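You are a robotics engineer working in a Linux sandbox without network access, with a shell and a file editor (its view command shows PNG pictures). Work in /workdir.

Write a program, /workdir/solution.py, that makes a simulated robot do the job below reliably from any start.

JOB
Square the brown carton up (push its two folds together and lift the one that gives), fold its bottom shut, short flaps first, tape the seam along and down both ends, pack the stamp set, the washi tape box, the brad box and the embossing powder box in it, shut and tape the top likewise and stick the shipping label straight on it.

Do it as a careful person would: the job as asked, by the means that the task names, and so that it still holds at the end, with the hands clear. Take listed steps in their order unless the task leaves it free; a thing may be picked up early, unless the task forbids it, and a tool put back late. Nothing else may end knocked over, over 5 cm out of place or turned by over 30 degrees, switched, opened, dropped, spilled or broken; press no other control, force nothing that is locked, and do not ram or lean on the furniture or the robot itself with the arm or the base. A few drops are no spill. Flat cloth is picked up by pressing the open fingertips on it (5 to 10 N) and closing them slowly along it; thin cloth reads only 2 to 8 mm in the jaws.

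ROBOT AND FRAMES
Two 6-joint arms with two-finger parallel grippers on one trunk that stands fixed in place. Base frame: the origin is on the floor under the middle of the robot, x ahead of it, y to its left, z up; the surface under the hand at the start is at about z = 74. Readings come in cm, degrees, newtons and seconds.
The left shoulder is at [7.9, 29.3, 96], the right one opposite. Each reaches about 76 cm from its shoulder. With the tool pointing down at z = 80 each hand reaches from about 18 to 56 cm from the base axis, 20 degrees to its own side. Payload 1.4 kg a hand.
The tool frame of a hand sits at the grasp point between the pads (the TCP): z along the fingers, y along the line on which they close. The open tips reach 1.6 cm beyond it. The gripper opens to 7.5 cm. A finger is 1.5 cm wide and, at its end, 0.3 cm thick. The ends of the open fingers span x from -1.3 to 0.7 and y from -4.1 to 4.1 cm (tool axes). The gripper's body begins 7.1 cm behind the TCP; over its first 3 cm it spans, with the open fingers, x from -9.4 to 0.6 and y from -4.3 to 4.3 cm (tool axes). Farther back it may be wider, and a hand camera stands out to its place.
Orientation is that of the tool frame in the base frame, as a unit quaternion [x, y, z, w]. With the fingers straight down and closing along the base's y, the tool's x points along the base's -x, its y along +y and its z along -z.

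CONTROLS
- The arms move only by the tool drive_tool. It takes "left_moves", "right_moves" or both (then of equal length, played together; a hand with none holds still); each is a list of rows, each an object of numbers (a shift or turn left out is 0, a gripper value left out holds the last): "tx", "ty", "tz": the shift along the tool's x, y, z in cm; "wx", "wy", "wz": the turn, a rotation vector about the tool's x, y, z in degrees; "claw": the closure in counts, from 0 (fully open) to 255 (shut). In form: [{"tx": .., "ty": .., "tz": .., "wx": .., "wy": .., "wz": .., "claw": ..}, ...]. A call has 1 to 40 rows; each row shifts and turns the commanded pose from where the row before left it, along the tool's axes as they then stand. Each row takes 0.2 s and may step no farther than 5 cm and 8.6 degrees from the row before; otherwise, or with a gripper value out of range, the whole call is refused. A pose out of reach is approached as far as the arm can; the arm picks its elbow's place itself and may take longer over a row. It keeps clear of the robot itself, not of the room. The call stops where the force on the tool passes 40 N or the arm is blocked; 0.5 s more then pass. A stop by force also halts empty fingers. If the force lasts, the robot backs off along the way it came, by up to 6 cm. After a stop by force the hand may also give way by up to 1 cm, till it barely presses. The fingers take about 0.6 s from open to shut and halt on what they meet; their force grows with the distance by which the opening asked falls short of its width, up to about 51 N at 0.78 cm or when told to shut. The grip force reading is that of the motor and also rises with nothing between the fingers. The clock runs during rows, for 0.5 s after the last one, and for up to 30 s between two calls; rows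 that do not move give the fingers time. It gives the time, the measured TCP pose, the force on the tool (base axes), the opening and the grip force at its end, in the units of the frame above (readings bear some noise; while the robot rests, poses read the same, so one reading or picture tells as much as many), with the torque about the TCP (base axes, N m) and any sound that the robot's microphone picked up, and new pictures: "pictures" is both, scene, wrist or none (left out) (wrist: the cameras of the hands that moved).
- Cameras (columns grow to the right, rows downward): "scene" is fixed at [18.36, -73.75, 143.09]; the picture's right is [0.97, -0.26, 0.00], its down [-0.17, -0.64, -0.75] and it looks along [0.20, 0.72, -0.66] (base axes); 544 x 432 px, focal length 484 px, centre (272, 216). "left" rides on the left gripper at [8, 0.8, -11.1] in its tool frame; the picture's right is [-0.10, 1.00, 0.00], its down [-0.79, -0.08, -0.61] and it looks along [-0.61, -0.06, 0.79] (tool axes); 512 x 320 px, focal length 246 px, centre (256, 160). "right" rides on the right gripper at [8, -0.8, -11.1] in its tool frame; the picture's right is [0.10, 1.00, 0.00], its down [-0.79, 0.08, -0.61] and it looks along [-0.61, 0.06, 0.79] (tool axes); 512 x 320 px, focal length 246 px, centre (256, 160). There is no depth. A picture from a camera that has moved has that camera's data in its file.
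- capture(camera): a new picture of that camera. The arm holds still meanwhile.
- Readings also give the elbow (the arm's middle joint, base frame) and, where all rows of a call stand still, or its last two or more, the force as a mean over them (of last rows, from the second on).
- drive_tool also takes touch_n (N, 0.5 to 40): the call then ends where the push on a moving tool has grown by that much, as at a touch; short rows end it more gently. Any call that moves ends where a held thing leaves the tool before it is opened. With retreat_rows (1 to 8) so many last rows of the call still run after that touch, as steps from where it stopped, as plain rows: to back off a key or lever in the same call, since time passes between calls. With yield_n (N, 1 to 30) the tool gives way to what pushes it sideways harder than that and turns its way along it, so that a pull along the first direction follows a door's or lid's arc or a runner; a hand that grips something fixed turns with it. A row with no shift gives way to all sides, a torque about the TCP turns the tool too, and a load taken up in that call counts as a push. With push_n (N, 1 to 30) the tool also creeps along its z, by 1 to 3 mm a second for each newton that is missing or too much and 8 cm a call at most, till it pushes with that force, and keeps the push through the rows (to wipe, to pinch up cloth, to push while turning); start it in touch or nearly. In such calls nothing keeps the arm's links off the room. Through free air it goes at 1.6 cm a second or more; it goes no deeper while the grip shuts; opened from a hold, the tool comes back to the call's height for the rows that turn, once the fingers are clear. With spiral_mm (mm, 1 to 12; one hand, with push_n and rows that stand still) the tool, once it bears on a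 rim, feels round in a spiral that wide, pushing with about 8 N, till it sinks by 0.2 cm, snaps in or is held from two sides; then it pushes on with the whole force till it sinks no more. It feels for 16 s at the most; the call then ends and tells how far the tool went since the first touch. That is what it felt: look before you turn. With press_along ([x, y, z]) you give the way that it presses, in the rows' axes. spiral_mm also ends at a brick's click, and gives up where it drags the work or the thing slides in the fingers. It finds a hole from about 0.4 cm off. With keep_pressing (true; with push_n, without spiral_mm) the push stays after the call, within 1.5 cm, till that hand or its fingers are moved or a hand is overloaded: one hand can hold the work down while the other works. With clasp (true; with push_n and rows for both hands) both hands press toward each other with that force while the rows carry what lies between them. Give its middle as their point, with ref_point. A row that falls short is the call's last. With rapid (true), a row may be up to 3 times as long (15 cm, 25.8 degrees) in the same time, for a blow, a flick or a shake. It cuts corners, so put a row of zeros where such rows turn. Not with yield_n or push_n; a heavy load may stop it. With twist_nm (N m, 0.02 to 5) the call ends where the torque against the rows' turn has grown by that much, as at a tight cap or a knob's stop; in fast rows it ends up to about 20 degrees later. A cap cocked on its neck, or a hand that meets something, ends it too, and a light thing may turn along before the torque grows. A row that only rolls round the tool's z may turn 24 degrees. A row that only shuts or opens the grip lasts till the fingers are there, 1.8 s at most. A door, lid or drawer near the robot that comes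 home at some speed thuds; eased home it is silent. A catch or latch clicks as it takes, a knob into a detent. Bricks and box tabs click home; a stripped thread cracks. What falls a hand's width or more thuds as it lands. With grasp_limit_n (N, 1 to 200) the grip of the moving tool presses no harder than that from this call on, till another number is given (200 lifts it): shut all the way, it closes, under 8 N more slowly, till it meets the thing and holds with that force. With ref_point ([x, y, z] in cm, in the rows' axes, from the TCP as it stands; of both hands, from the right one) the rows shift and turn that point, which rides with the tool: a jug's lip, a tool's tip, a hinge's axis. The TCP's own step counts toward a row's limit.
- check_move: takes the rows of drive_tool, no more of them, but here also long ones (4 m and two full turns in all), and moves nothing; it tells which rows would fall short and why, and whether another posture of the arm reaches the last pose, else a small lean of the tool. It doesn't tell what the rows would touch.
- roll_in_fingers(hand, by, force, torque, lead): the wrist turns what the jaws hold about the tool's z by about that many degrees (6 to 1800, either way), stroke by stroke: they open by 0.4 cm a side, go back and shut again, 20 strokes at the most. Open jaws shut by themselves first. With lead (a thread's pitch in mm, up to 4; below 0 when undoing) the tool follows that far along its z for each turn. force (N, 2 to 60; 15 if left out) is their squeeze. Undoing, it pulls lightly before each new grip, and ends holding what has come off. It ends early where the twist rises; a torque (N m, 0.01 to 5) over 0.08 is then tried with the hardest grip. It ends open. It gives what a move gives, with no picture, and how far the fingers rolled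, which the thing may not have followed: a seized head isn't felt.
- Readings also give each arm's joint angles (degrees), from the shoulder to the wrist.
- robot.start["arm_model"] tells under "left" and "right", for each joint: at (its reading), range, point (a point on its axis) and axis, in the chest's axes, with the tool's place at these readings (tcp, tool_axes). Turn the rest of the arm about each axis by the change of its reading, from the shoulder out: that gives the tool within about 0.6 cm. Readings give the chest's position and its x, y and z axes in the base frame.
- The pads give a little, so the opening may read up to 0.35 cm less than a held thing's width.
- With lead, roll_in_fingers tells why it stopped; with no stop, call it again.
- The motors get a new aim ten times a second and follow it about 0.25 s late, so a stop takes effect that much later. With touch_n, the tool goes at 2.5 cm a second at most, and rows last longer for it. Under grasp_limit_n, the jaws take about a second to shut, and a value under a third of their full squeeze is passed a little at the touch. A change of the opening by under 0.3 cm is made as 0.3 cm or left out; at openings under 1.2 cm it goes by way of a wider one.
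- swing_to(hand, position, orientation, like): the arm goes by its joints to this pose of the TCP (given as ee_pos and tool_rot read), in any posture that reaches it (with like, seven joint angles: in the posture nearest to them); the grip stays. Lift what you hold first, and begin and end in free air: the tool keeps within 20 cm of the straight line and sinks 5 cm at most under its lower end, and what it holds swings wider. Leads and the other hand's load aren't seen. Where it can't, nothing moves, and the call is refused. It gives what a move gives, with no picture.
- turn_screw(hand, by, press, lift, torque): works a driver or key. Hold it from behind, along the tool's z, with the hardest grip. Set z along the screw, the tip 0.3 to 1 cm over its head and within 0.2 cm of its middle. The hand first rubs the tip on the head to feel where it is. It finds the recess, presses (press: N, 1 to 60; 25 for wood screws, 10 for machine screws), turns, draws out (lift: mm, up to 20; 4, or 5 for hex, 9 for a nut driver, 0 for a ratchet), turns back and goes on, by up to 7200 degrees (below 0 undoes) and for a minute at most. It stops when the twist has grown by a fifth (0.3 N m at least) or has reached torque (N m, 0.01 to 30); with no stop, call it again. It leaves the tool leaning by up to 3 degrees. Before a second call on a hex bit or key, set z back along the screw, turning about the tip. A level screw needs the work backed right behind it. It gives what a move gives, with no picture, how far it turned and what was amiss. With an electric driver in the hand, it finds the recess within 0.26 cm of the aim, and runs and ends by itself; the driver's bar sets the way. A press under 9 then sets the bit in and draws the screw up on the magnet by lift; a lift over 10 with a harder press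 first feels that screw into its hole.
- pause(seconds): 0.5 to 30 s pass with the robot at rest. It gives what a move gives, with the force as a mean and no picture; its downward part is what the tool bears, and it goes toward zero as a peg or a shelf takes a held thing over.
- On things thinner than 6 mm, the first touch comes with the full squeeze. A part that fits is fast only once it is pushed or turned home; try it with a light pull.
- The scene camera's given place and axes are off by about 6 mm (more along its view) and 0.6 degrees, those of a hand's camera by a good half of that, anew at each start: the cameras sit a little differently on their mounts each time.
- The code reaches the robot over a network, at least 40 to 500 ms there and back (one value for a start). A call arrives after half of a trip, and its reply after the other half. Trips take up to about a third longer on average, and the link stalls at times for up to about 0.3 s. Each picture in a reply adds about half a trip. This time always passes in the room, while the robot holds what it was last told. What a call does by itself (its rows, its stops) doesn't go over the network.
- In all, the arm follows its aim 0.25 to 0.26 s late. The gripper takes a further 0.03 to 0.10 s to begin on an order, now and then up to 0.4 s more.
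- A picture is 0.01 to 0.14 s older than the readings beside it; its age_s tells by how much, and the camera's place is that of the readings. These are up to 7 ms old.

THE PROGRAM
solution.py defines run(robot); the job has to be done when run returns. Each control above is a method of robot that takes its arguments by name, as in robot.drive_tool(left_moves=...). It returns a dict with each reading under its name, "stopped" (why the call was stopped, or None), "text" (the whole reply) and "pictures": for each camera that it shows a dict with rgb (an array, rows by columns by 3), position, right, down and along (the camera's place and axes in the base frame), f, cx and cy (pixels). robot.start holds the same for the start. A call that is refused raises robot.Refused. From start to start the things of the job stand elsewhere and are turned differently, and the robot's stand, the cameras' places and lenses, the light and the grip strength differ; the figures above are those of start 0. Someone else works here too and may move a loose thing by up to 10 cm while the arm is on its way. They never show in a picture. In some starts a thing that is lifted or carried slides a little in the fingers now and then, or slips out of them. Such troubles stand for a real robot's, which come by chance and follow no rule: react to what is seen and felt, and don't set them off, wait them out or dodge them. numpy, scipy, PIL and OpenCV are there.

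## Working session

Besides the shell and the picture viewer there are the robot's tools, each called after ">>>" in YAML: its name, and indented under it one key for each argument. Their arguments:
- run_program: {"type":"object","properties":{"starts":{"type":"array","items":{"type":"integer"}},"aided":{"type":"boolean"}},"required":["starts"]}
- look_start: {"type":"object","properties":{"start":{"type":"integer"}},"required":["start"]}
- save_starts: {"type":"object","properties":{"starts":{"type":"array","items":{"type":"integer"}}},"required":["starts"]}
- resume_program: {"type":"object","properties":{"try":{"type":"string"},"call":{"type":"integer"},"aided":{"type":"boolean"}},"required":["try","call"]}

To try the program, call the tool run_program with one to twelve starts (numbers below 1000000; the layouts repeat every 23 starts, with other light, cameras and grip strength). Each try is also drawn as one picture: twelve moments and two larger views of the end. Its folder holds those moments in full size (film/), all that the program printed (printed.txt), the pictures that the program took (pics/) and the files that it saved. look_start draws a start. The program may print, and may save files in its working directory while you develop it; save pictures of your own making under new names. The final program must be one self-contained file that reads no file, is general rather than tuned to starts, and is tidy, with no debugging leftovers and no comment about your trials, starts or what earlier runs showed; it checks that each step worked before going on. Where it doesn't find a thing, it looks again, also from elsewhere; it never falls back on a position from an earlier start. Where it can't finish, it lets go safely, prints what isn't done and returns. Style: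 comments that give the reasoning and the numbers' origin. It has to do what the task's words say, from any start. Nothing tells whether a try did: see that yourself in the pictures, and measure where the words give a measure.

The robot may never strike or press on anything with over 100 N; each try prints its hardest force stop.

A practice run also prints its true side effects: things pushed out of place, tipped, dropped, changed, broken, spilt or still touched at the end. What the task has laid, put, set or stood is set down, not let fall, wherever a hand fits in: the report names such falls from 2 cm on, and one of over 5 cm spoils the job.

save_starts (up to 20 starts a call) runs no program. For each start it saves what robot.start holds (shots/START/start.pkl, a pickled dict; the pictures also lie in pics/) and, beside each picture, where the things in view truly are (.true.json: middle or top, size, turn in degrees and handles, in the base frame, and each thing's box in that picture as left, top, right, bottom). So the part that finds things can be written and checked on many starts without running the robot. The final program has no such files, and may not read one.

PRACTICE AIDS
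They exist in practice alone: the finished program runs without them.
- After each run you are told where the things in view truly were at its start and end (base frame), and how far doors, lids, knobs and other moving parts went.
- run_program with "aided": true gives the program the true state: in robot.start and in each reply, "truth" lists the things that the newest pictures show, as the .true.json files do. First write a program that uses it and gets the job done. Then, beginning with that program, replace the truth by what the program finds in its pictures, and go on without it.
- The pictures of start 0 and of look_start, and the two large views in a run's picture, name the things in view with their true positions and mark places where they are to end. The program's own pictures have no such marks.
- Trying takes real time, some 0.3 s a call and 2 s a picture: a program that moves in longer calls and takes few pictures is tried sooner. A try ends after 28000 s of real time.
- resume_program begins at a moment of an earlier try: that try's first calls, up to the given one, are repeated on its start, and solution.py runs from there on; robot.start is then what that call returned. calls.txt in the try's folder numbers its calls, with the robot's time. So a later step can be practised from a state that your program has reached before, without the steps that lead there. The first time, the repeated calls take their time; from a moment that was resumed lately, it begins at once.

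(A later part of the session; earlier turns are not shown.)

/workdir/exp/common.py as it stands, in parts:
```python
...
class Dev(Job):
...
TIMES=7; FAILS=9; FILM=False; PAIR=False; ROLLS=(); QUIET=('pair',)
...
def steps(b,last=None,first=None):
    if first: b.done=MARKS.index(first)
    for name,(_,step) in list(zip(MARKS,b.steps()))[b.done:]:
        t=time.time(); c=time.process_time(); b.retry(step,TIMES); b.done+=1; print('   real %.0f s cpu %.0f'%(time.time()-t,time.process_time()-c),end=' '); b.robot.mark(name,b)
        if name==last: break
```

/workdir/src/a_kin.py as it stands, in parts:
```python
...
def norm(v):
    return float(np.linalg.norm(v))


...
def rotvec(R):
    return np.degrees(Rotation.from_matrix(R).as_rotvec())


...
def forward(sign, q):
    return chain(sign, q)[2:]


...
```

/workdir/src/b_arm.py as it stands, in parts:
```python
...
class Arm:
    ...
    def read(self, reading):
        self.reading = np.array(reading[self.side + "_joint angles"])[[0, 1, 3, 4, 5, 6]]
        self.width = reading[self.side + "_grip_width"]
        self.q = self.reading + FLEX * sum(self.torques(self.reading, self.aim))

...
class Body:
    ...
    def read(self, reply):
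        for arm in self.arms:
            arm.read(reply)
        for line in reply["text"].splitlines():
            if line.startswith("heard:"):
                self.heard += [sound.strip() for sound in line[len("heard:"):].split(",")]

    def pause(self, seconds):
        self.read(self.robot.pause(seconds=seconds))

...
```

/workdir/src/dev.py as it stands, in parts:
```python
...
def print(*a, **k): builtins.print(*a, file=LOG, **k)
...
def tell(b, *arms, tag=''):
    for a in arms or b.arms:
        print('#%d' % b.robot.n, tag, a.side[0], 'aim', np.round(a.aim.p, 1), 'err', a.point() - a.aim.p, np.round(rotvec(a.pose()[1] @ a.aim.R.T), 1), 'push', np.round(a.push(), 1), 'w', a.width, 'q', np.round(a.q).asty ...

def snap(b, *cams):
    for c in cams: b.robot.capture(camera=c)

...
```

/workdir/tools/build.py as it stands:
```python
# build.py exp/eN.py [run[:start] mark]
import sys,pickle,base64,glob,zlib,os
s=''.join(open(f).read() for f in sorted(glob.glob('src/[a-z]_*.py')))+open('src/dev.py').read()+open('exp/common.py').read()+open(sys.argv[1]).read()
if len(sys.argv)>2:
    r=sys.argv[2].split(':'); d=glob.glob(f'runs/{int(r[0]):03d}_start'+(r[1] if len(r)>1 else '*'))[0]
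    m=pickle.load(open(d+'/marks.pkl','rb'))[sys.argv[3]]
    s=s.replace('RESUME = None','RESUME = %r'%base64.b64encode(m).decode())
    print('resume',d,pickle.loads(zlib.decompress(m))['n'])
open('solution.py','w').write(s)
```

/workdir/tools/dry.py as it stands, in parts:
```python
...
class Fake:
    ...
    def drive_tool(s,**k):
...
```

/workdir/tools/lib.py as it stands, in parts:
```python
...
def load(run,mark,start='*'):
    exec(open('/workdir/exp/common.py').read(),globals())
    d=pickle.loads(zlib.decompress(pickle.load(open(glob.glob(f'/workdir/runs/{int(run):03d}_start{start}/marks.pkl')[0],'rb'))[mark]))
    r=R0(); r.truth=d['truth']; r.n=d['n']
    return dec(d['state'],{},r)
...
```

```bash
cd /workdir && cat > exp/s1.py <<'E'
FAILS=0; TIMES=1
_note=Dev.note
def note(s,tag,*a):
    _note(s,tag,*a)
    if tag in ('reach','seize','confirm'):
        snap(s,'right'); tell(s,s.right,tag=tag); t=s.robot.truth['stamp set']; print('    box',t['centre'],t['yaw'],'F',s.robot.last['right_contact_force'],'cmd-read',s.right.sent-s.right.reading,'lead',s.right.lead)
Dev.note=note
def main(b):
    b.missed=getattr(b,'missed',{})
    steps(b,'stamp')
E
python tools/build.py exp/s1.py 129:45 spread
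```

```text
resume runs/129_start45 393
```

>>> resume_program:
  try: "129_start45"
  call: 393
  aided: true

```text
start 45: the program ran to its end; ended at 910 s after 61 calls; force stops 0; side effects: none; picture: runs/139_start45/film.png
truly, at the start (base frame, cm): brown carton middle [47.5, -5.8, 74.2], turned -90.0 degrees; stamp set middle [40.0, 11.8, 75.5], turned 0.0 degrees; brown carton inside top [43.3, -5.8, 81.3], turned -90.0 degrees; washi tape box middle [35.9, 20.0, 75.9], turned -108.0 degrees; brad box middle [67.2, 3.9, 75.2], turned 111.0 degrees; embossing powder box middle [55.2, 14.2, 75.7], turned -73.0 degrees; shipping label middle [66.0, 16.2, 81.5], turned -90.0 degrees; brown carton back bottom flap middle [39.1, -19.7, 75.1], turned to 0.0 degrees (shut 90.0, open 0.0); brown carton front bottom flap middle [39.1, -5.8, 74.2], turned to 0.0 degrees (shut 90.0, open 0.0); brown carton left bottom flap middle [39.5, -2.7, 74.8], turned to 0.0 degrees (shut 90.0, open 0.0); brown carton right bottom flap middle [39.5, -22.8, 74.4], turned to -0.0 degrees (shut 90.0, open 0.0); brown carton back wall middle [47.5, -19.7, 75.1], turned to 178.0 degrees (shut 90.0, open 0.0); brown carton left wall middle [47.5, -2.7, 74.8], turned to 2.0 degrees (shut 90.0, open 0.0); brown carton right wall middle [47.5, -22.8, 74.4], turned to 2.0 degrees (shut 90.0, open 0.0); brown carton back top flap middle [55.9, -19.7, 75.1], turned to 0.0 degrees (shut 90.0, open 0.0); brown carton front top flap middle [55.9, -5.8, 74.2], turned to 0.0 degrees (shut 90.0, open 0.0)
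truly, at the end (base frame, cm): brown carton middle [49.9, -13.7, 79.0], turned -95.0 degrees; stamp set middle [35.9, 7.6, 76.4], turned -42.0 degrees; brown carton inside top [42.7, -13.1, 74.8], turned -95.0 degrees; washi tape box middle [35.9, 20.0, 75.9], turned -108.0 degrees; brad box middle [67.2, 3.9, 75.2], turned 111.0 degrees; embossing powder box middle [55.2, 14.2, 75.7], turned -73.0 degrees; shipping label middle [66.0, 16.2, 81.5], turned -90.0 degrees; brown carton left top flap middle [43.5, -1.8, 86.7], turned to -23.3 degrees (shut 90.0, open 0.0); brown carton left wall middle [43.5, -3.2, 79.0], turned to 88.1 degrees (shut 90.0, open 0.0); brown carton left bottom flap middle [43.3, -6.7, 74.7], turned to 92.9 degrees (shut 90.0, open 0.0); brown carton back top flap middle [35.5, -13.0, 87.4], turned to 0.8 degrees (shut 90.0, open 0.0); brown carton back wall middle [35.5, -13.0, 79.0], turned to 91.9 degrees (shut 90.0, open 0.0); brown carton back bottom flap middle [39.1, -13.3, 74.2], turned to 90.4 degrees (shut 90.0, open 0.0); brown carton front bottom flap middle [46.3, -13.4, 74.2], turned to 90.4 degrees (shut 90.0, open 0.0); brown carton front top flap middle [49.9, -13.7, 87.4], turned to 0.0 degrees (shut 90.0, open 0.0); label feeder middle [68.6, 16.3, 77.7], turned -90.0 degrees
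truly, parts that move: brown carton back bottom flap turns from 90 (shut) to 0 (open) degrees: 0 at the start, -0.2 to 90.7 on the way, 90.4 at the end; brown carton front bottom flap turns from 90 (shut) to 0 (open) degrees: 0 at the start, 0 to 90.6 on the way, 90.4 at the end; brown carton left bottom flap turns from 90 (shut) to 0 (open) degrees: 0 at the start, 0 to 157.5 on the way, 92.9 at the end; brown carton right bottom flap turns from 90 (shut) to 0 (open) degrees: -0 at the start, -0 to 162 on the way, 95.5 at the end; brown carton back wall turns from 90 (shut) to 0 (open) degrees: 178 at the start, 45 to 178 on the way, 91.9 at the end; brown carton left wall turns from 90 (shut) to 0 (open) degrees: 2 at the start, 2 to 135 on the way, 88.1 at the end; brown carton right wall turns from 90 (shut) to 0 (open) degrees: 2 at the start, 2 to 135 on the way, 88.1 at the end; brown carton back top flap turns from 90 (shut) to 0 (open) degrees: 0 at the start, 0 to 2.4 on the way, 0.8 at the end
FAILED 9 ze
    raise Trouble("missed the " + thing.name)
<run_path>.Trouble: missed the stamp set
```

```bash
cd /workdir && cat runs/139_start45/log.txt | cut -c1-220
```

```text
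#397 relay stamp [40.2 12.0 0.2] 73 8 (left ((-30 0 0) 3.1) ([36.1 8.5 -30.0] 0)) 3.4 
#400 confirm stamp [-0.1 -0.1 0.4] 0.98 
#401 confirm r aim [ 12.  -52.2  94. ] err [ 0.06  0.96 -0.27] [ 1.6 -0.1 -1. ] push [-0.6 -1.4  3.3] w 0.0 q [-72   1 111  73  91   4]
    box [40.0, 11.8, 75.5] 0.0 F [-0.3, -0.6, 0.8] cmd-read [-0.38 -0.17 -0.78 -0.24  1.12 -0.73] lead [-0.22 -0.55  0.5   0.4   0.5   0.4 ]
#404 reach 0 [-0.2 0.1 0.7] 
#405 reach r aim [ 12.  -52.2  94. ] err [ 0.06  0.96 -0.27] [ 1.6 -0.1 -1. ] push [-0.6 -1.4  3.3] w 0.0 q [-72   1 111  73  91   4]
    box [40.0, 11.8, 75.5] 0.0 F [0.7, -1.8, 0.2] cmd-read [-0.38 -0.17 -0.78 -0.24  1.12 -0.73] lead [-0.22 -0.55  0.5   0.4   0.5   0.4 ]
#408 seize stamp 4.7 [0.2 -0.1 0.1] 
#409 seize r aim [ 12.  -52.2  94. ] err [ 0.06  0.96 -0.23] [ 1.5 -0.1 -1. ] push [-0.6 -1.3  3.1] w 0.0 q [-72   1 111  73  91   4]
    box [40.0, 11.4, 75.5] 0.0 F [0.3, -1.5, 0.1] cmd-read [-0.38 -0.07 -0.78 -0.24  1.12 -0.73] lead [-0.22 -0.55  0.5   0.4   0.5   0.4 ]
#424 confirm stamp [-0.2 -0.1 0.1] 0.96 
#425 confirm r aim [32.8 10.1 86.5] err [0.69 0.67 1.63] [ 1.4 -0.4 -0.5] push [ 1.5  1.9 -3.3] w 7.32 q [ 63  57  45  80  99 -85]
    box [35.9, 8.2, 75.5] -30.0 F [-0.1, -0.1, -0.7] cmd-read [ 0.72 -0.88  5.98 -3.16  0.78  0.34] lead [ 0.22  0.55 -0.5   0.4   0.5   0.4 ]
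#430 reach 0 [-0.4 1.3 2.4] 
#431 reach r aim [34.1  9.2 77.3] err [0.68 1.09 1.84] [ 1.5 -0.9 -0.2] push [ 1.8  1.2 -4.6] w 7.32 q [ 62  61  59  62 100 -87]
    box [35.9, 8.2, 75.5] -30.0 F [-0.7, -0.6, 0.3] cmd-read [ 0.04  0.42  5.14 -3.19  0.39 -0.57] lead [-0.07  0.55  0.5  -0.4   0.5  -0.4 ]
#436 reach 0.9 [-0.3 1.2 2.2] 
#437 reach r aim [33.6  8.5 77.3] err [0.6  1.05 1.66] [ 1.4 -0.9 -0.2] push [ 1.7  0.9 -4.3] w 7.32 q [ 62  58  64  59 100 -87]
    box [35.9, 8.2, 75.5] -30.0 F [0.3, 0.8, 1.0] cmd-read [-0.02  0.63  4.38 -2.71  0.17 -0.62] lead [-0.08  0.55  0.5  -0.4   0.28 -0.4 ]
#442 reach -0.9 [-0.3 1.1 2.2] 
#443 reach r aim [34.5 10.  77.3] err [0.61 0.97 1.64] [ 1.4 -0.6 -0.2] push [ 1.6  1.1 -3.8] w 7.32 q [ 62  64  54  64  99 -87]
    box [35.9, 8.2, 75.5] -30.0 F [-3.2, -4.1, 2.7] cmd-read [ 0.1   0.32  4.87 -2.95  0.06 -0.41] lead [-0.07  0.55  0.5  -0.4  -0.04 -0.4 ]
#448 seize stamp 0 [0.5 0.4 2.0] 
#449 seize r aim [34.6 10.  76.7] err [0.53 0.45 1.97] [-0.2 -1.2  0.3] push [ 2.   1.6 -5.9] w 0.0 q [ 62  64  55  64 101 -87]
    box [37.8, 10.2, 75.5] -37.0 F [-2.8, -3.9, 8.9] cmd-read [-0.15  2.6   6.21 -6.04 -2.01 -0.5 ] lead [-0.1   2.28  2.5  -2.5  -0.8  -0.78]
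ile "solution.py", line 2766, in retry
    return step()
  File "solution.py", line 2546, in pack
    self.fetch(thing)
    ~~~~~~~~~~^^^^^^^
  File "solution.py", line 2486, in fetch
    return self.pick(self.right, thing, way)
           ~~~~~~~~~^^^^^^^^^^^^^^^^^^^^^^^^
  File "solution.py", line 2359, in pick
    self.seize(arm, thing, lambda place: self.box_aim(thing, *thing.on_table(place), way), 7.3, thing.solids[0][1][1], SQUEEZE)
    ~~~~~~~~~~^^^^^^^^^^^^^^^^^^^^^^^^^^^^^^^^^^^^^^^^^^^^^^^^^^^^^^^^^^^^^^^^^^^^^^^^^^^^^^^^^^^^^^^^^^^^^^^^^^^^^^^^^^^^^^^^^
  File "solution.py", line 1367, in seize
    raise Trouble("missed the " + thing.name)
<run_path>.Trouble: missed the stamp set
```

```bash
cd /workdir && python - <<'E'
import pickle,numpy as np
np.set_printoptions(precision=1,suppress=True,linewidth=200)
L=pickle.load(open('runs/139_start45/lags.pkl','rb'))
for e in L[14:36]:
    a=e['arms'][1]; print(e['n'],e['where'][-40:],e['stopped'],'sent',a['sent'],'diff',a['sent']-a['q'],'F',a['F'])
E
sed -n 262,389p src/b_arm.py; sed -n 95,176p src/a_kin.py
```

```text
414 pack.fetch.relay.set_down.settle None sent [-72.9   0.8 110.2  72.7  91.6   3.2] diff [-0.4 -0.1 -0.8 -0.2  1.1 -0.7] F [0.2, -0.8, 0.6]
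415 fetch.relay.set_down None sent [-72.9   0.8 110.2  72.7  91.6   3.2] diff [-0.4 -0.1 -0.8 -0.2  1.1 -0.7] F [0.4, -1.3, 0.5]
416 fetch.relay.set_down.let_go.grip None sent [-72.9   0.8 110.2  72.7  91.6   3.2] diff [-0.4 -0.1 -0.9 -0.2  1.1 -0.7] F [-0.9, -1.9, 0.5]
417 relay.set_down.let_go None sent [-72.9   0.8 110.2  72.7  91.6   3.2] diff [-0.4 -0.1 -0.9 -0.2  1.1 -0.7] F [0.8, -1.0, -0.1]
418 near.park.go.travel None sent [-72.9   0.8 110.2  72.7  91.6   3.2] diff [-0.4 -0.1 -0.9 -0.2  1.1 -0.7] F [0.4, -1.1, -0.5]
419 near.peer.go.travel None sent [-72.9   0.8 110.2  72.7  91.6   3.2] diff [-0.4 -0.1 -0.9 -0.2  1.1 -0.7] F [0.1, -2.1, 0.0]
422 fetch.park.go.travel None sent [-72.9   0.8 110.2  72.7  91.6   3.2] diff [-0.3 -0.1 -0.9 -0.2  1.1 -0.7] F [1.0, -0.4, 0.8]
423 pick.seize.go.travel None sent [ 64.   55.6  51.   76.5 100.1 -85. ] diff [ 0.7 -0.9  6.  -3.2  0.8  0.3] F [-0.1, -0.1, -0.7]
426 fetch.pick.seize None sent [ 62.4  58.6  62.4  62.2 100.1 -87. ] diff [ 0.1  0.4  5.1 -3.1  0.8 -0.6] F [-0.8, 1.1, 1.0]
427 pack.fetch.pick.seize.settle None sent [ 62.9  57.5  64.4  60.1 100.4 -87.2] diff [ 0.4 -0.6  5.4 -3.4  0.7 -0.5] F [0.1, 0.9, 0.3]
428 pack.fetch.pick.seize.settle None sent [ 63.   57.4  64.4  60.1 100.3 -87.2] diff [ 0.4 -0.7  5.4 -3.5  0.6 -0.5] F [-0.2, -0.9, -0.8]
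429 pack.fetch.pick.seize.settle None sent [ 63.1  57.3  64.4  60.1 100.2 -87.1] diff [ 0.4 -0.8  5.4 -3.5  0.5 -0.4] F [-1.3, -2.3, -0.1]
430 fetch.pick.seize None sent [ 62.1  60.6  64.   58.4 100.1 -87.5] diff [ 0.   0.4  5.1 -3.2  0.4 -0.6] F [-0.7, -0.6, 0.3]
432 fetch.pick.seize None sent [ 62.9  55.1  67.   60.8 100.1 -86.5] diff [ 0.6 -1.3  4.4 -1.7  0.4  0.4] F [1.9, 4.0, -1.4]
433 pack.fetch.pick.seize.settle None sent [ 63.3  54.3  69.   60.  100.  -86.1] diff [ 0.8 -1.4  4.8 -2.4  0.3  0.2] F [1.9, 3.6, -0.7]
434 pack.fetch.pick.seize.settle None sent [ 63.5  54.2  69.   57.9  99.9 -87. ] diff [ 0.7 -1.3  4.4 -2.7  0.3 -0.4] F [1.5, 4.1, -1.0]
435 pack.fetch.pick.seize.settle None sent [ 63.4  54.3  69.   57.9  99.9 -86.9] diff [ 0.6 -1.2  4.2 -2.5  0.3 -0.3] F [0.5, 2.1, -0.4]
436 fetch.pick.seize None sent [ 62.2  58.3  68.6  56.2  99.9 -87.4] diff [-0.   0.6  4.4 -2.7  0.2 -0.6] F [0.3, 0.8, 1.0]
438 fetch.pick.seize None sent [ 62.8  61.2  56.3  65.5  99.9 -86.7] diff [ 0.6  0.1  4.2 -2.2  0.2  0.1] F [-2.4, -5.7, -0.7]
439 pack.fetch.pick.seize.settle None sent [ 63.2  60.1  57.3  64.7  99.8 -86.6] diff [ 0.7 -0.9  5.4 -3.   0.1  0.1] F [0.0, -1.9, -0.9]
440 pack.fetch.pick.seize.settle None sent [ 63.3  59.7  59.3  62.6  99.7 -86.6] diff [ 0.7 -1.1  5.7 -3.4 -0.   0. ] F [0.6, 1.4, -0.4]
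441 pack.fetch.pick.seize.settle None sent [ 63.3  59.5  59.3  62.6  99.6 -86.7] diff [ 0.7 -1.3  5.6 -3.2  0.2  0. ] F [1.4, 4.1, -0.6]
        """
        shapes = [{arm: arm.balls(qs.get(arm), (widths or {}).get(arm), true) for arm in self.arms}
                  for true in (True, False)]
        return min(*(separation(*both.values()) for both in shapes),
                   *(clearance(shapes[0][arm], boxes) for arm in qs),
                   *(clearance(both[arm], STAND) for both in shapes for arm in qs))

    def way(self, start, goal, boxes, widths, slope):
        """Joint waypoints for the arms in goal, round the boxes: a road map, checked as it is used.

        It keeps 2.5 cm clear. Where the start or the goal has less, the gap has to widen from there by the slope.
        """
        arms, rng = list(goal), np.random.default_rng(0)
        levers = np.tile(V(45, 45, 40, 28, 22, 16), len(arms)) * np.pi / 180  # cm a degree, at the most

        def split(q):
            return dict(zip(arms, q.reshape(-1, 6)))

        def room(q):
            return self.room(split(q), boxes, widths)

        def clear(q):
            return room(q) > min(2.5, *(gap + slope * norm((q - end) * levers) for end, gap in ends))

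        def free(a, b):
            n = math.ceil(norm((b - a) * levers) / 2.5) + 1
            return all(clear(a + (b - a) * k) for k in rng.permutation(np.arange(1, n)) / n)

        nodes = [np.concatenate([qs[arm] for arm in arms]) for qs in (start, goal)]
        ends = [(q, room(q) - 0.4) for q in nodes]
        if free(*nodes):
            return [goal]
        if len(arms) > 1:
            return None
        checked = {}
        for spread in (10, 18, 28, 40):
            for _ in range(60):
                q = nodes[0] + (nodes[1] - nodes[0]) * np.clip(rng.uniform(-0.4, 1.4), 0, 1)
                q = np.clip(q + spread * rng.normal(size=6), Q_LOW + 12, Q_HIGH - 12)
                if q[2] > 35 and abs(q[0]) < 95 and room(q) > 3:
                    nodes.append(q)
            cost = cdist(nodes * levers, nodes * levers) + 8
            for (i, j), ok in checked.items():
                cost[i, j] = cost[j, i] = cost[i, j] * ok
            for _ in range(80):
                before = dijkstra(cost, indices=1, return_predecessors=True)[1]
                route = [0]
                while route[-1] >= 0 and route[-1] != 1:
                    route.append(before[route[-1]])
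                if route[-1] < 0:
                    break
                for i, j in zip(route, route[1:]):
                    if (i, j) not in checked:
                        checked[i, j] = free(nodes[i], nodes[j])
                    if not checked[i, j]:
                        cost[i, j] = cost[j, i] = 0
                        break
                else:
                    return [split(nodes[i]) for i in route[1:]]
        return None

    def travel(self, aims, boxes, claws=None, pace=1.0):
        """Through free air to the aims: both arms at once where the way is straight, else in turn."""
        start = {arm: arm.q for arm in aims}
        goal = {arm: np.clip(arm.joints(aim)[0], Q_LOW + 1, Q_HIGH - 1) for arm, aim in aims.items()}
        widths = {arm: max(arm.width, width) for arm, width in (claws or {}).items()}
        waypoints = self.way(start, goal, boxes, widths, 0.1)
        if waypoints is None and len(aims) == 1:
            waypoints = self.way(start, goal, boxes, widths, 0)
        if waypoints is None:
            if len(aims) == 1:
                raise NoWay("no free way for the %s arm" % next(iter(aims)).side)
            for arm in sorted(aims, key=lambda a: -self.room({a: goal[a]}, [])):
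                self.travel({arm: aims[arm]}, boxes, {a: w for a, w in (claws or {}).items() if a is arm}, pace)
            return
        if any(arm.load for arm in aims):
            waypoints.insert(-1, {arm: arm.joints(aim.moved(FROM_ABOVE))[0] for arm, aim in aims.items()})
        commands = {arm: [] for arm in aims}
        for a, b in zip([start] + waypoints, waypoints):
            n = 0
            for arm in aims:
                P = [forward(arm.sign, a[arm] + (b[arm] - a[arm]) * k / 12) for k in range(13)]
                n = max(n, *(max(norm(p - o) / self.ROW[0], norm(rotvec(Q.T @ R)) / self.ROW[1])
                             for (o, Q), (p, R) in zip(P, P[1:])))
            n = math.ceil(12 * n / pace + 0.01)
            for arm in aims:  # one row of rest at each waypoint keeps the arm from cutting the corner
                commands[arm] += [arm.command(a[arm] + (b[arm] - a[arm]) * min(1, (k + 1) / n), aims[arm])
                                  for k in range(n + 1)]
        for arm, aim in aims.items():
            arm.aim = aim
        self.send(commands, claws)
        for arm in aims:
            if arm.adrift or norm(arm.pose()[0] - arm.pose(goal[arm])[0]) > 2.5:
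                self.realign(arm)

    def grip(self, claws, **options):
        self.play({arm: [forward(arm.sign, arm.sent)] * 2 for arm in claws}, claws, **options)

    def land(self, aims, steps=6):
        """Sink from 1 cm over the aims, each hand till it is held up; gives how high over its aim that was.

        Along their length the fingers are stiff, so 3 mm decide between pressing hard and not touching.
        """
        ups = dict.fromkeys(aims, 1.0)
        for _ in range(steps):
            sinking = {arm: up - 0.35 for arm, up in ups.items() if arm.point()[2] < arm.aim.p[2] + 0.35}
            if sinking:
                ups.update(sinking)
                self.move({arm: aims[arm].moved(up * Z) for arm, up in ups.items()})
        return {arm: arm.point()[2] - aim.p[2] for arm, aim in aims.items()}

    def settle(self, *arms, within=0.2):
        """Work off what friction has left between the aims and the readings, in free air."""
        for _ in range(3):
            poses = {}
            for arm in arms:
                if norm(arm.point() - arm.aim.p) > within:
                    q = arm.joints(arm.aim)[0]
                    miss, before = q - arm.q, forward(arm.sign, arm.sent)
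                    back = (miss * arm.lead < 0) & (np.abs(miss) > 0.2)
                    arm.lead = np.clip(np.where(back, np.sign(miss) * FRICTION, arm.lead + miss), -2.5, 2.5)
                    arm.sent = arm.command(q, arm.aim) + arm.lead
                    poses[arm] = [before, forward(arm.sign, arm.sent)]
            if not poses:
                return
            self.play(poses)


    """The angle of the axes about the vertical, taken from their y."""
    return math.degrees(math.atan2(-R[0, 1], R[1, 1]))


def frame(z, x):
    """Axes with z as given and x as near to the given one as can be."""
    z = unit(z)
    x = unit(x - (x @ z) * z)
    return np.column_stack([x, np.cross(z, x), z])


CUBE = np.array(list(itertools.product((-0.5, 0.5), repeat=3)))


class Box:
    def __init__(self, centre, R, size):
        self.centre, self.R, self.size = np.asarray(centre, float), R, np.asarray(size, float)

    def corners(self):
        return self.centre + (CUBE * self.size) @ self.R.T

    def balls(self):
        """Its corners, and six balls (x, y, z, radius) that fill it so that no sheet of card passes between those."""
        radius = self.size[2] / 2
        inner = np.array(list(itertools.product((-1, 0, 1), (-1, 1), (0,)))) * (self.size / 2 - radius)
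        return np.c_[np.vstack([self.corners(), self.centre + inner @ self.R.T]), [0.3] * 8 + [radius] * 6]

    def distance(self, points):
        """Signed distance of the points from the box."""
        d = np.abs((points - self.centre) @ self.R) - self.size / 2
        return np.linalg.norm(np.maximum(d, 0), axis=-1) + np.minimum(d.max(-1), 0)


# ---------------------------------------------------------------- kinematics

# Link lengths and joint ranges are those of robot.start["arm_model"]; its third joint is fixed.
UPPER, FORE, FORE_UP, WRIST, HAND, TIP_OFF = 26.4, 24.5, 6.0, 7.4, 16.63, 4.4
Q_LOW, Q_HIGH = V(-148, -88, 2, -88, 2, -118), V(173, 118, 175, 88, 178, 118)
DOWN = np.diag([-1.0, 1.0, -1.0])  # fingers down, camera toward the robot


def shoulder(sign):
    return V(6, 30 * sign, 96)


def chain(sign, q):
    """A point on each joint's axis, the axes, and the tool pose; sign is +1 for the left arm."""
    R1 = Rz(-sign * q[0])
    p2 = shoulder(sign) + 2 * R1[:, 0]
    p3 = p2 + UPPER * (R1 @ Ry(q[1]))[:, 2]
    p4 = p3 + R1 @ Ry(q[1] + q[2] - 90) @ V(FORE, 0, FORE_UP)
    R4 = R1 @ Ry(q[1] + q[2] + q[3] - 180)
    p5 = p4 - WRIST * R4[:, 2]
    R5 = R4 @ Rx(sign * (q[4] - 90))
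    R6 = R5 @ Rz(sign * q[5])
    points = np.array([shoulder(sign), p2, p3, p4, p5, p5])
    axes = np.array([-sign * Z, R1[:, 1], R1[:, 1], R1[:, 1], sign * R4[:, 0], sign * R5[:, 2]])
    return points, axes, p5 + R6 @ V(-TIP_OFF, 0, -HAND), R6 @ DOWN


def forward(sign, q):
    return chain(sign, q)[2:]


def inverse(sign, p, R):
    """Joint angles (elbow up) for a tool pose, and how many cm the wrist could reach farther."""
    w = p - HAND * R[:, 2] - TIP_OFF * R[:, 0] - shoulder(sign)
    yaw = math.atan2(w[1], w[0])
    M = Rz(-math.degrees(yaw)) @ R @ DOWN
    side = math.asin(max(-1.0, min(1.0, -M[1, 2])))
    pitch = math.atan2(M[0, 2], M[2, 2])
    roll = math.atan2(M[1, 0], M[1, 1])
    r = math.hypot(w[0], w[1]) - 2 + WRIST * math.sin(pitch)
    h = w[2] + WRIST * math.cos(pitch)
    fore, d = math.hypot(FORE, FORE_UP), math.hypot(r, h)
    bend = math.acos(max(-1.0, min(1.0, (d * d - UPPER**2 - fore**2) / (2 * UPPER * fore))))
    q2 = math.atan2(r, h) - math.atan2(fore * math.sin(bend), UPPER + fore * math.cos(bend))
    q3 = bend + math.atan2(FORE_UP, FORE)
    q4 = (pitch - q2 - q3) % (2 * math.pi) - math.pi
    return np.degrees([-sign * yaw, q2, q3, q4, sign * side + math.pi / 2, sign * roll]), UPPER + fore - d
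```

```bash
cd /workdir && cat > /tmp/d1.py <<'E'
import sys,glob,pickle,numpy as np
exec(''.join(open(f).read() for f in sorted(glob.glob('/workdir/src/[a-b]_*.py'))))
np.set_printoptions(precision=1,suppress=True,linewidth=200)
for d in sorted(glob.glob('runs/%s_start*/lags.pkl'%sys.argv[1]))[:int(sys.argv[2])]:
    L=pickle.load(open(d,'rb'))
    for k,sg in ((0,1),(1,-1)):
        out=[];seg=[];prev=None
        def flush():
            global seg
            if len(seg)>3:
                r=np.mean([s[1] for s in seg],0); out.append('%d:%s|%.1f'%(seg[0][0],r,np.max([s[2] for s in seg])))
            seg=[]
        for e in L:
            a=e['arms'][k]
            if e['stopped'] or 'realign' in e['where']: flush(); out.append('S' if e['stopped'] else 'R')
            elif e['where'].endswith('travel') and prev is not None and norm(prev-a['sent'])>20:
                (p,R),(o,Q)=forward(sg,a['q']),forward(sg,a['sent'])
                if norm(p-o)<3: seg.append((e['n'],rotvec(R@Q.T),norm(p-o)))
                if len(seg)>=16: flush()
            prev=a['sent']
        flush(); print(d[9:16],'LR'[k],' '.join(out))
E
python /tmp/d1.py 131 7
```

```text
start43 L 3:[ 0.   0.3 -0.1]|0.7 80:[ 0.1 -0.1  0.1]|0.9 318:[-0.2 -0.1  0. ]|1.0 S R R 450:[0.1 0.2 0. ]|0.8 585:[-0. -0. -0.]|1.1 739:[ 0.3  0.1 -0.1]|0.9 972:[ 0.  0. -0.]|1.0
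start43 R 31:[-0.   0.3  0. ]|0.7 77:[-0.1 -0.2 -0.1]|1.0 302:[-0.4 -0.3 -0.1]|1.5 S R R 450:[ 0.1  0.2 -0.1]|0.9 604:[-0.1  0.4  0.3]|1.1 873:[ 0.2  0.3 -0.2]|2.4 1047:[ 0.4  0.7 -0. ]|0.4
start49 L 3:[ 0.2  0.  -0.2]|0.5 79:[0.4 0.  0. ]|0.9 278:[ 0.  -0.1 -0.3]|0.9 439:[ 0.1  0.  -0.2]|0.9 582:[ 0.1  0.1 -0.1]|1.1 820:[-0.3 -0.1 -0.2]|0.9
start49 R 31:[-0.1 -0.  -0.1]|0.5 75:[-0.2  0.   0. ]|0.7 283:[-0.1  0.1  0.1]|0.9 472:[-0.2  0.4  0.1]|0.6 677:[-0.1  0.6  0. ]|2.8 888:[0.  0.3 0. ]|0.7
start52 L 4:[ 0.2  0.  -0.1]|0.8 102:[ 0.2 -0.1  0.1]|0.8 326:[ 0.2 -0.   0.1]|0.9 460:[0.3 0.2 0.1]|1.3 621:[ 0.4 -0.2  0.1]|0.7 860:[ 0.  -0.4 -0.1]|1.2
start52 R 29:[-0.1  0.4 -0.1]|1.0 73:[-0.2 -0.1 -0.1]|0.7 308:[-0.   0.3 -0.3]|1.0 484:[-0.3  0.4 -0.3]|0.8 798:[-0.1  0.4 -0.5]|2.1
start53 L 4:[-0.   0.2  0.1]|0.8 108:[0.2 0.1 0.1]|1.5 336:[-0.1  0.   0.1]|0.9 481:[0.3 0.2 0. ]|1.4 S R R S R R 758:[ 0. -0.  0.]|1.0
start53 R 29:[ 0.1  0.  -0. ]|0.9 76:[-0.1  0.1 -0. ]|0.8 302:[-0.2  0.1 -0.3]|0.8 477:[-0.1 -0.3 -0.1]|0.7 S R R S R R 757:[0.  0.6 0. ]|2.2
start55 L 4:[ 0.1  0.4 -0.6]|2.7 106:[ 0.3  0.  -0.1]|0.9 327:[ 0.2 -0.  -0.2]|1.0 427:[ 0.4  0.3 -0.2]|1.0
start55 R 30:[-0.1  0.3  0. ]|1.1 74:[-0.2 -0.   0.1]|0.7 253:[-0.1 -0.1 -0.1]|0.6 417:[-0.2  0.  -0.1]|0.6
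start56 L 4:[ 0.2  0.1 -0.1]|1.0 106:[ 0.1 -0.1  0. ]|0.7 353:[-0.3 -0.1  0.1]|0.8 478:[-0.2  0.   0.2]|0.9 638:[-0.1 -0.3  0.3]|0.9 870:[-0.5 -0.3  0.2]|0.9
start56 R 29:[-0.   0.2  0.1]|1.0 73:[-0.3  0.   0.1]|0.7 311:[-0.   0.4  0.4]|1.0 594:[-0.2 -0.1  0.5]|1.0 889:[-0.4  0.3  0.1]|2.1
start57 L 4:[-0.  -0.  -0.1]|0.7 106:[-0.  -0.   0.1]|0.9 341:[ 0.2  0.  -0.2]|0.9 608:[ 0.3  0.1 -0.1]|1.1 845:[-0.3 -0.3 -0.2]|1.0
start57 R 29:[-0.1  0.1 -0. ]|1.1 74:[-0.2  0.1 -0. ]|0.8 347:[ 0.1 -0.1 -0.1]|1.1 476:[ 0.4 -0.2 -0.2]|1.3 666:[ 0.1 -0.1 -0.2]|1.8 880:[ 0.4 -0.1  0. ]|0.7
```

```bash
cd /workdir && ls runs/129_start45; grep ">>" runs/129_start45/log.txt | grep -v "heard" | cut -c1-300 | head; python - <<'E'
import sys,glob,pickle,numpy as np
exec(''.join(open(f).read() for f in sorted(glob.glob('/workdir/src/[a-b]_*.py'))))
np.set_printoptions(precision=1,suppress=True,linewidth=200)
L=pickle.load(open('runs/129_start45/log.pkl','rb'))
for e in L:
    q=np.array(e['last']['right_joint angles'])[[0,1,3,4,5,6]]
    if abs(q[0]+72)<3: print(e['n'],q,e['last']['right_ee_pos'],e['last']['right_contact_force'])
E
```

```text
calls.txt
film
film.png
log.pkl
log.txt
marks.pkl
pics
printed.txt
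solution.py
   >>#294 ['stopped in row 14 (left hand): the arm was blocked (hand on something outside); the commanded pose is now the measured one']
   >>#625 ['right hand out of reach, approached as far as the arm can: row 4 (row 4: joint 4 at its end (1 is at the shoulder); short by 0.3 cm and 0.0 degrees)']
   >>#1018 ['stopped in row 1 (left hand): the arm was blocked (hand on something outside); the commanded pose is now the measured one']
   >>#1092 ['stopped in row 14 (left hand): the arm was blocked (hand on something outside); the commanded pose is now the measured one']
   >>#1093 ['stopped in row 7 (left hand): the arm was blocked (hand on something outside); the commanded pose is now the measured one']
396 [-72.6   0.8 111.   72.8  90.3   3.8] [12.52, -50.05, 95.28] [1.4, -1.6, -0.9]
397 [-72.6   0.8 111.   72.8  90.3   3.8] [12.52, -50.05, 95.28] [1.4, -1.6, -0.9]
400 [-72.6   0.8 111.   72.8  90.3   3.8] [12.48, -50.02, 95.28] [0.6, 0.1, 0.4]
415 [-72.7   0.7 111.1  72.8  90.3   3.8] [12.45, -49.97, 95.28] [0.7, -0.6, -0.5]
416 [-72.7   0.7 111.1  72.8  90.3   3.8] [12.45, -49.97, 95.28] [0.7, -0.6, -0.5]
435 [-72.7   0.9 111.   72.6  90.3   3.4] [12.44, -50.08, 95.22] [0.7, -0.2, 0.2]
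441 [-72.9   0.7 111.4  72.4  90.4   3.1] [12.32, -50.06, 95.14] [-0.1, -0.1, 0.9]
442 [-72.9   0.7 111.4  72.4  90.4   3.1] [12.32, -50.06, 95.14] [-0.1, -0.1, 0.9]
445 [-72.9   0.6 111.4  72.3  90.4   3.1] [12.31, -50.05, 95.14] [1.2, -1.2, -0.7]
461 [-73.    0.6 111.5  72.3  90.4   3.1] [12.27, -50.04, 95.13] [-0.1, 0.0, -0.6]
462 [-73.    0.6 111.5  72.3  90.4   3.1] [12.27, -50.04, 95.13] [-0.1, 0.0, -0.6]
481 [-72.7   0.8 111.   72.9  90.4   3.4] [12.35, -50.0, 95.26] [1.0, -0.6, 0.1]
487 [-72.8   0.8 110.9  72.8  90.5   3.2] [12.3, -50.11, 95.32] [0.1, -0.6, 1.2]
488 [-72.8   0.8 110.9  72.8  90.5   3.2] [12.3, -50.11, 95.32] [0.1, -0.6, 1.2]
491 [-72.9   0.7 111.   72.8  90.5   3.2] [12.28, -50.1, 95.3] [0.9, -1.9, 0.8]
509 [-73.    0.7 111.2  72.7  90.5   3.3] [12.25, -50.06, 95.23] [-0.1, -0.5, 0.4]
510 [-73.    0.7 111.2  72.7  90.5   3.3] [12.25, -50.06, 95.23] [-0.1, -0.5, 0.4]
529 [-72.9   0.5 111.3  72.9  90.5   3.3] [12.27, -49.95, 95.28] [1.1, -0.9, 0.1]
535 [-72.9   0.7 111.2  72.7  90.    3.1] [12.4, -49.98, 95.22] [-0.1, 1.7, -1.1]
536 [-72.9   0.7 111.2  72.7  90.    3.1] [12.4, -49.98, 95.22] [-0.1, 1.7, -1.1]
539 [-73.    0.7 111.1  72.7  90.    3.1] [12.39, -50.02, 95.24] [-0.6, 0.9, -0.1]
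559 [-73.1   0.8 110.9  72.7  90.    3. ] [12.36, -50.09, 95.27] [1.3, 0.2, -0.6]
560 [-73.1   0.8 110.9  72.7  90.    3. ] [12.36, -50.09, 95.27] [1.3, 0.2, -0.6]
589 [-73.    0.6 111.2  72.5  90.3   3. ] [12.33, -50.11, 95.21] [0.2, -1.2, 0.5]
590 [-73.    0.6 111.2  72.5  90.3   3. ] [12.33, -50.11, 95.21] [0.2, -1.2, 0.5]
593 [-73.    0.5 111.3  72.5  90.3   3.1] [12.31, -50.09, 95.2] [0.7, -1.6, 1.2]
611 [-73.1   0.5 111.4  72.5  90.2   3.1] [12.25, -50.03, 95.21] [1.5, -0.2, -0.1]
612 [-73.1   0.5 111.4  72.5  90.2   3.1] [12.25, -50.03, 95.21] [1.5, -0.2, -0.1]
646 [-73.5   1.  112.4  71.   89.4   2.6] [12.33, -50.13, 94.55] [0.0, -1.1, 0.9]
647 [-73.5   1.  112.4  71.   89.4   2.6] [12.33, -50.13, 94.55] [0.0, -1.1, 0.9]
650 [-73.6   1.  112.5  71.   89.4   2.6] [12.32, -50.1, 94.54] [-0.4, -1.5, 0.3]
659 [-73.6   0.9 112.6  71.   89.4   2.6] [12.29, -50.09, 94.52] [0.8, -0.4, 0.3]
660 [-73.6   0.9 112.6  71.   89.4   2.6] [12.29, -50.09, 94.52] [0.8, -0.4, 0.3]
663 [-73.6   0.9 112.6  71.   89.4   2.6] [12.28, -50.08, 94.51] [-0.1, -0.5, 0.4]
679 [-73.7   0.9 112.7  71.   89.4   2.6] [12.26, -50.03, 94.5] [0.2, -0.1, -0.3]
680 [-73.7   0.9 112.7  71.   89.4   2.6] [12.26, -50.03, 94.5] [0.2, -0.1, -0.3]
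683 [-73.7   0.9 112.7  71.   89.4   2.6] [12.25, -50.02, 94.5] [0.3, -0.4, -0.9]
698 [-73.7   0.9 112.7  71.1  89.4   2.6] [12.24, -50.0, 94.5] [-0.6, -0.2, 0.8]
699 [-73.7   0.9 112.7  71.1  89.4   2.6] [12.24, -50.0, 94.5] [-0.6, -0.2, 0.8]
729 [-73.2   1.  112.4  71.2  90.    2.8] [12.28, -50.06, 94.55] [0.4, 0.1, 1.1]
730 [-73.2   1.  112.4  71.2  90.    2.8] [12.28, -50.06, 94.55] [0.4, 0.1, 1.1]
733 [-73.3   1.  112.5  71.2  90.    2.8] [12.26, -50.04, 94.54] [0.1, 0.2, 1.2]
752 [-73.4   1.  112.6  71.2  90.    2.8] [12.2, -50.0, 94.52] [-0.3, -0.4, -0.2]
753 [-73.4   1.  112.6  71.2  90.    2.8] [12.2, -50.0, 94.52] [-0.3, -0.4, -0.2]
1030 [-72.5  -1.4 112.5  74.9  93.9   6. ] [11.22, -48.85, 95.76] [0.7, -0.9, 0.4]
1150 [-72.4   2.5 109.1  74.2  91.2   3.3] [12.35, -50.38, 95.49] [0.3, -1.9, 1.2]
1151 [-72.4   2.5 109.1  74.2  91.2   3.3] [12.35, -50.38, 95.49] [0.3, -1.9, 1.2]
1153 [-72.4   2.4 109.1  74.2  91.2   3.3] [12.34, -50.37, 95.49] [0.1, -1.9, 0.7]
1161 [-72.5   2.4 109.2  74.2  91.2   3.3] [12.3, -50.34, 95.49] [0.5, -1.2, 0.6]
1162 [-72.5   2.4 109.2  74.2  91.2   3.3] [12.3, -50.34, 95.49] [0.5, -1.2, 0.6]
1163 [-72.5   2.4 109.2  74.2  91.2   3.3] [12.3, -50.34, 95.49] [0.5, -1.2, 0.6]
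```

```bash
cd /workdir && grep -A12 -B4 ">>#294" runs/129_start45/log.txt | cut -c1-150; sed -n 288,345p runs/129_start45/calls.txt | grep -v drive | tr '\n' ';'; echo; grep -c . runs/135_start68/calls.txt; grep -v "drive\|capture" runs/135_start*/calls.txt | cut -c10- | tr '\n' ';'; python - <<'E'
import sys,glob,pickle,zlib,numpy as np
np.set_printoptions(precision=1,suppress=True,linewidth=200)
M=pickle.load(open('runs/129_start45/marks.pkl','rb'))
def walk(o):
    if isinstance(o,tuple) and len(o)==4 and isinstance(o[0],str) and o[0]=='__obj__' and o[2]=='Arm':
        d=dict(o[3][1]); yield d
    if isinstance(o,(list,tuple)):
        for x in o: yield from walk(x)
for k,m in list(M.items())[:10]:
    d=pickle.loads(zlib.decompress(m))
    print(k,d['n'],*[(a['side'][0]+str(a['sent']-a['reading'])) for a in walk(d['state'])])
E
```

```text
#290 roll (-7 1.7 15 1 6) [0.4 -6.0 1.7] 
   >>#291 ['heard: rip']
#291 roll (-3.5 1.7 5 1 6) [0.3 -3.0 1.7] 
#292 press [-0.3 0.0 -0.4] 
   >>#294 ['stopped in row 14 (left hand): the arm was blocked (hand on something outside); the commanded pose is now the measured one']
#295 press [0.1 0.1 0.0] 
   >>#296 ['heard: rip']
#296 roll (0 1.7 -5 1 6) [-0.0 1.3 1.8] 
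   >>#297 ['heard: rip']
#297 roll (3 1.8 -15 1 6) [0.0 4.3 1.8] 
   >>#298 ['heard: rip']
#298 roll (6 1.8 -33 1 6) [0.3 7.0 1.7] 
   >>#299 ['heard: rip']
#299 roll (9.5 1.7 -55 1 6) [1.0 12.3 -0.8] 
#300 roll (12.3 -0.8 -55 -1.5 0.5) [-0.5 11.7 0.2] 
#301 roll (11.7 -1.4 -55 -1.5 0.5) [0.1 11.4 0.3] 
#302 roll (11.4 -2.0 -55 -1.5 0.5) [0.5 11.6 -0.5] 
309 666.7 s swing_to;316 686.9 s capture;318 689.8 s capture;320 691.6 s capture;322 694.0 s capture;323 694.2 s capture;326 712.1 s capture;327 712.3 s capture;328 712.6 s capture;339 731.5 s capture;341 735.7 s capture;342 736.0 s capture;345 748.5 s capture;
1009
start63/calls.txt:104 199.8 s pause;start63/calls.txt:170 314.4 s pause;start63/calls.txt:185 373.8 s pause;start63/calls.txt:228 451.1 s pause;start63/calls.txt:623 1147.7 s swing_to;start63/calls.txt:739 1317.2 s pause;start63/calls.txt:755 1371.7 s pause;start63/calls.txt:798 1448.7 s pause;start64/calls.txt:98 233.7 s pause;start64/calls.txt:185 430.2 s pause;start64/calls.txt:201 497.3 s pause;start64/calls.txt:246 594.8 s pause;start64/calls.txt:634 1478.2 s pause;start64/calls.txt:649 1537.9 s pause;start64/calls.txt:690 1624.4 s pause;start64/calls.txt:775 1842.2 s swing_to;start65/calls.txt:122 254.1 s pause;start65/calls.txt:228 470.1 s pause;start65/calls.txt:245 534.3 s pause;start65/calls.txt:288 622.6 s pause;start65/calls.txt:696 1481.6 s pause;start65/calls.txt:712 1537.7 s pause;start65/calls.txt:755 1619.9 s pause;start66/calls.txt:103 241.3 s pause;start66/calls.txt:190 436.1 s pause;start66/calls.txt:205 501.1 s pause;start66/calls.txt:250 596.4 s pause;start66/calls.txt:695 1535.0 s pause;start66/calls.txt:712 1595.0 s pause;start66/calls.txt:770 1749.6 s pause;start66/calls.txt:786 1808.8 s pause;start66/calls.txt:825 1889.9 s pause;start67/calls.txt:95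 194.7 s pause;start67/calls.txt:159 319.6 s pause;start67/calls.txt:173 379.6 s pause;start67/calls.txt:213 461.6 s pause;start67/calls.txt:293 641.9 s swing_to;start67/calls.txt:361 807.3 s swing_to;start67/calls.txt:511 1110.6 s swing_to;start67/calls.txt:755 1528.3 s pause;start67/calls.txt:771 1582.2 s pause;start67/calls.txt:813 1658.2 s pause;start68/calls.txt:98 209.3 s pause;start68/calls.txt:185 385.5 s pause;start68/calls.txt:200 446.3 s pause;start68/calls.txt:243 531.1 s pause;start68/calls.txt:321 716.3 s swing_to;start69/calls.txt:116 230.5 s pause;start69/calls.txt:217 420.1 s pause;start69/calls.txt:233 479.5 s pause;start69/calls.txt:273 558.1 s pause;start69/calls.txt:743 1478.5 s pause;start69/calls.txt:759 1533.4 s pause;start69/calls.txt:776 1584.3 s pause;start69/calls.txt:816 1658.1 s pause;start69/calls.txt:897 1837.5 s swing_to;start69/calls.txt:966 1987.6 s swing_to;start69/calls.txt:967 1988.5 s swing_to;start69/calls.txt:1037 2161.6 s swing_to;start70/calls.txt:120 256.6 s pause;start70/calls.txt:204 424.8 s pause;start70/calls.txt:219 485.1 s pause;start70/calls.txt:259 562.3 s pause;start70/calls.txt:422 943.8 s swing_to;start70/calls.txt:423 944.8 s swing_to;start70/calls.txt:666 1407.4 s pause;start70/calls.txt:681 1460.6 s pause;start70/calls.txt:725 1540.7 s pause;start71/calls.txt:119 271.0 s pause;start71/calls.txt:222 507.4 s pause;start71/calls.txt:237 572.7 s pause;start71/calls.txt:277 668.2 s pause;start71/calls.txt:665 1541.1 s pause;start71/calls.txt:682 1601.5 s pause;start71/calls.txt:726 1689.0 s pause;start72/calls.txt:150 283.7 s pause;start72/calls.txt:232 435.5 s pause;start72/calls.txt:247 495.0 s pause;start72/calls.txt:290 575.3 s pause;start72/calls.txt:730 1378.6 s pause;start72/calls.txt:747 1431.6 s pause;start72/calls.txt:790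 1505.1 s pause;start73/calls.txt:100 195.5 s pause;start73/calls.txt:188 358.5 s pause;start73/calls.txt:203 419.2 s pause;start73/calls.txt:243 489.6 s pause;start73/calls.txt:913 1756.9 s pause;start73/calls.txt:929 1811.6 s pause;start73/calls.txt:972 1883.2 s pause;start74/calls.txt:118 268.7 s pause;start74/calls.txt:222 503.4 s pause;start74/calls.txt:238 571.3 s pause;start74/calls.txt:280 661.9 s pause;start74/calls.txt:490 1188.3 s swing_to;start74/calls.txt:824 1874.7 s pause;start74/calls.txt:840 1933.4 s pause;start74/calls.txt:878 2014.7 s pause;seen 53 l[ 0.2 -0.3  0.1 -0.3  0.5  0.6] r[-0.4 -0.4  0.1  0.5 -0.4 -0.5]
staged 70 l[ 0.2  0.5 -0.3  0.3  0.4  0.6] r[ 0.2 -1.6  1.5 -0.8  0.6 -0.5]
square 104 l[ 0.4 -0.7  0.2  0.7 -0.2 -0.1] r[-0.4 -1.2  0.7 -0.2 -0.8  0.2]
up 119 l[-0.2 -0.7  0.   0.7 -0.5  0.6] r[ 0.4 -1.1  0.6  0.6  0.3  0.4]
shut1 239 l[ 0.1 -0.2 -0.3  1.2  0.4 -0.5] r[-0.8 -0.5 -0.8  0.7  0.1 -0.2]
taped1 323 l[ 0.2 -0.4  0.2 -0.5  0.5  0.4] r[-1.1 -0.5 -0.   0.   1.2 -0.4]
flip 323 l[ 0.2 -0.4  0.2 -0.5  0.5  0.4] r[-1.1 -0.5 -0.   0.   1.2 -0.4]
over 379 l[-0.2 -1.  -0.6  0.4  0.2  0.2] r[-0.  -0.9  2.3 -1.   1.6 -0.3]
spread 393 l[-0.5 -0.8 -0.6  0.4 -0.6  0.3] r[ 0.4 -0.7  1.2 -0.4  1.7 -0.9]
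stamp 586 l[-0.2 -0.2 -0.2  0.2 -0.6  0.2] r[ 0.3 -0.8  2.5 -1.4  1.1 -0.4]
```

```bash
cd /workdir && python - <<'E'
import sys,glob,pickle,numpy as np
np.set_printoptions(precision=1,suppress=True,linewidth=200)
for d in sorted(glob.glob('runs/13[1-4]_start*/lags.pkl')):
    L=pickle.load(open(d,'rb'))
    for i,e in enumerate(L):
        if e['stopped']:
            print(d[5:16],e['n'],e['where'][-30:],e['stopped'][:50])
            for k in (0,1):
                a,b=L[i-1]['arms'][k],e['arms'][k]
                if np.allclose(a['sent'],b['sent']): print('   idle','LR'[k],'push',a['push'],'sent-read before',a['sent']-a['q'],'moved',b['q']-a['q'],'F',a['F'],b['F'])
E
```

```text
131_start43 444 tape.bring.carry stopped in row 7 (left hand): the arm was blocked 
131_start53 727 retry.shut.fold_pair stopped in row 1 (left hand): the arm was blocked 
131_start53 751 tape.bring.carry stopped in row 10 (left hand): the arm was blocked
131_start61 344 retry.tape.lay_gun_down stopped in row 9 (right hand): the arm was blocked
   idle L push [0. 0. 0.] sent-read before [-0.5  0.1 -0.6  0.8  0.4  0. ] moved [ 0.1  0.   0.  -0.1 -0.1 -0.1] F [1.2, 0.1, 0.8] [-0.2, 0.0, -0.5]
131_start62 313 retry.shut.fold_pair stopped in row 2 (left hand): the arm was blocked 
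131_start62 647 fetch.relay.pick stopped in row 4 (left hand): the held thing left 
   idle R push [0. 0. 0.] sent-read before [-0.2  1.  -0.4  0.  -0.   0.2] moved [ 0.1  0.   0.  -0.1  0.   0. ] F [0.5, 0.9, -0.3] [-0.7, -0.8, -0.2]
131_start62 719 fetch.relay.pick stopped in row 4 (left hand): the held thing left 
   idle R push [0. 0. 0.] sent-read before [-0.4  1.4 -0.7  0.3 -0.2  0.7] moved [0.  0.1 0.  0.  0.  0. ] F [0.8, 1.4, -0.5] [0.3, 0.9, -0.4]
```

```bash
cd /workdir && cat > solution.py <<'E'
def run(robot):
    def show(t,r): print(t,[r[k] for k in ('right_ee_pos','right_contact_force','left_ee_pos','left_contact_force')],str(r['stopped'])[:60])
    show('down',robot.drive_tool(right_moves=[dict(tz=1,claw=255)]*23,left_moves=[dict(tz=0.7,tx=-0.2,claw=255)]*23))
    show('rest',robot.pause(seconds=1))
    for k in range(4):
        r=robot.drive_tool(left_moves=[dict(tz=1)]*8); show('left',r)
        if r['stopped']: break
    show('rest',robot.pause(seconds=1))
    show('right up',robot.drive_tool(right_moves=[dict(tz=-1)]*5))
    show('right down',robot.drive_tool(right_moves=[dict(tz=1)]*8))
    show('left up',robot.drive_tool(left_moves=[dict(tz=-2)]*5))
    r=robot.pause(seconds=1); show('rest',r)
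    show('swing',robot.swing_to(hand='left',position=[35,20,90],orientation=[0,1,0,0]))
    show('right up',robot.drive_tool(right_moves=[dict(tz=-1)]*5))
E
```

```text
(no output)
```

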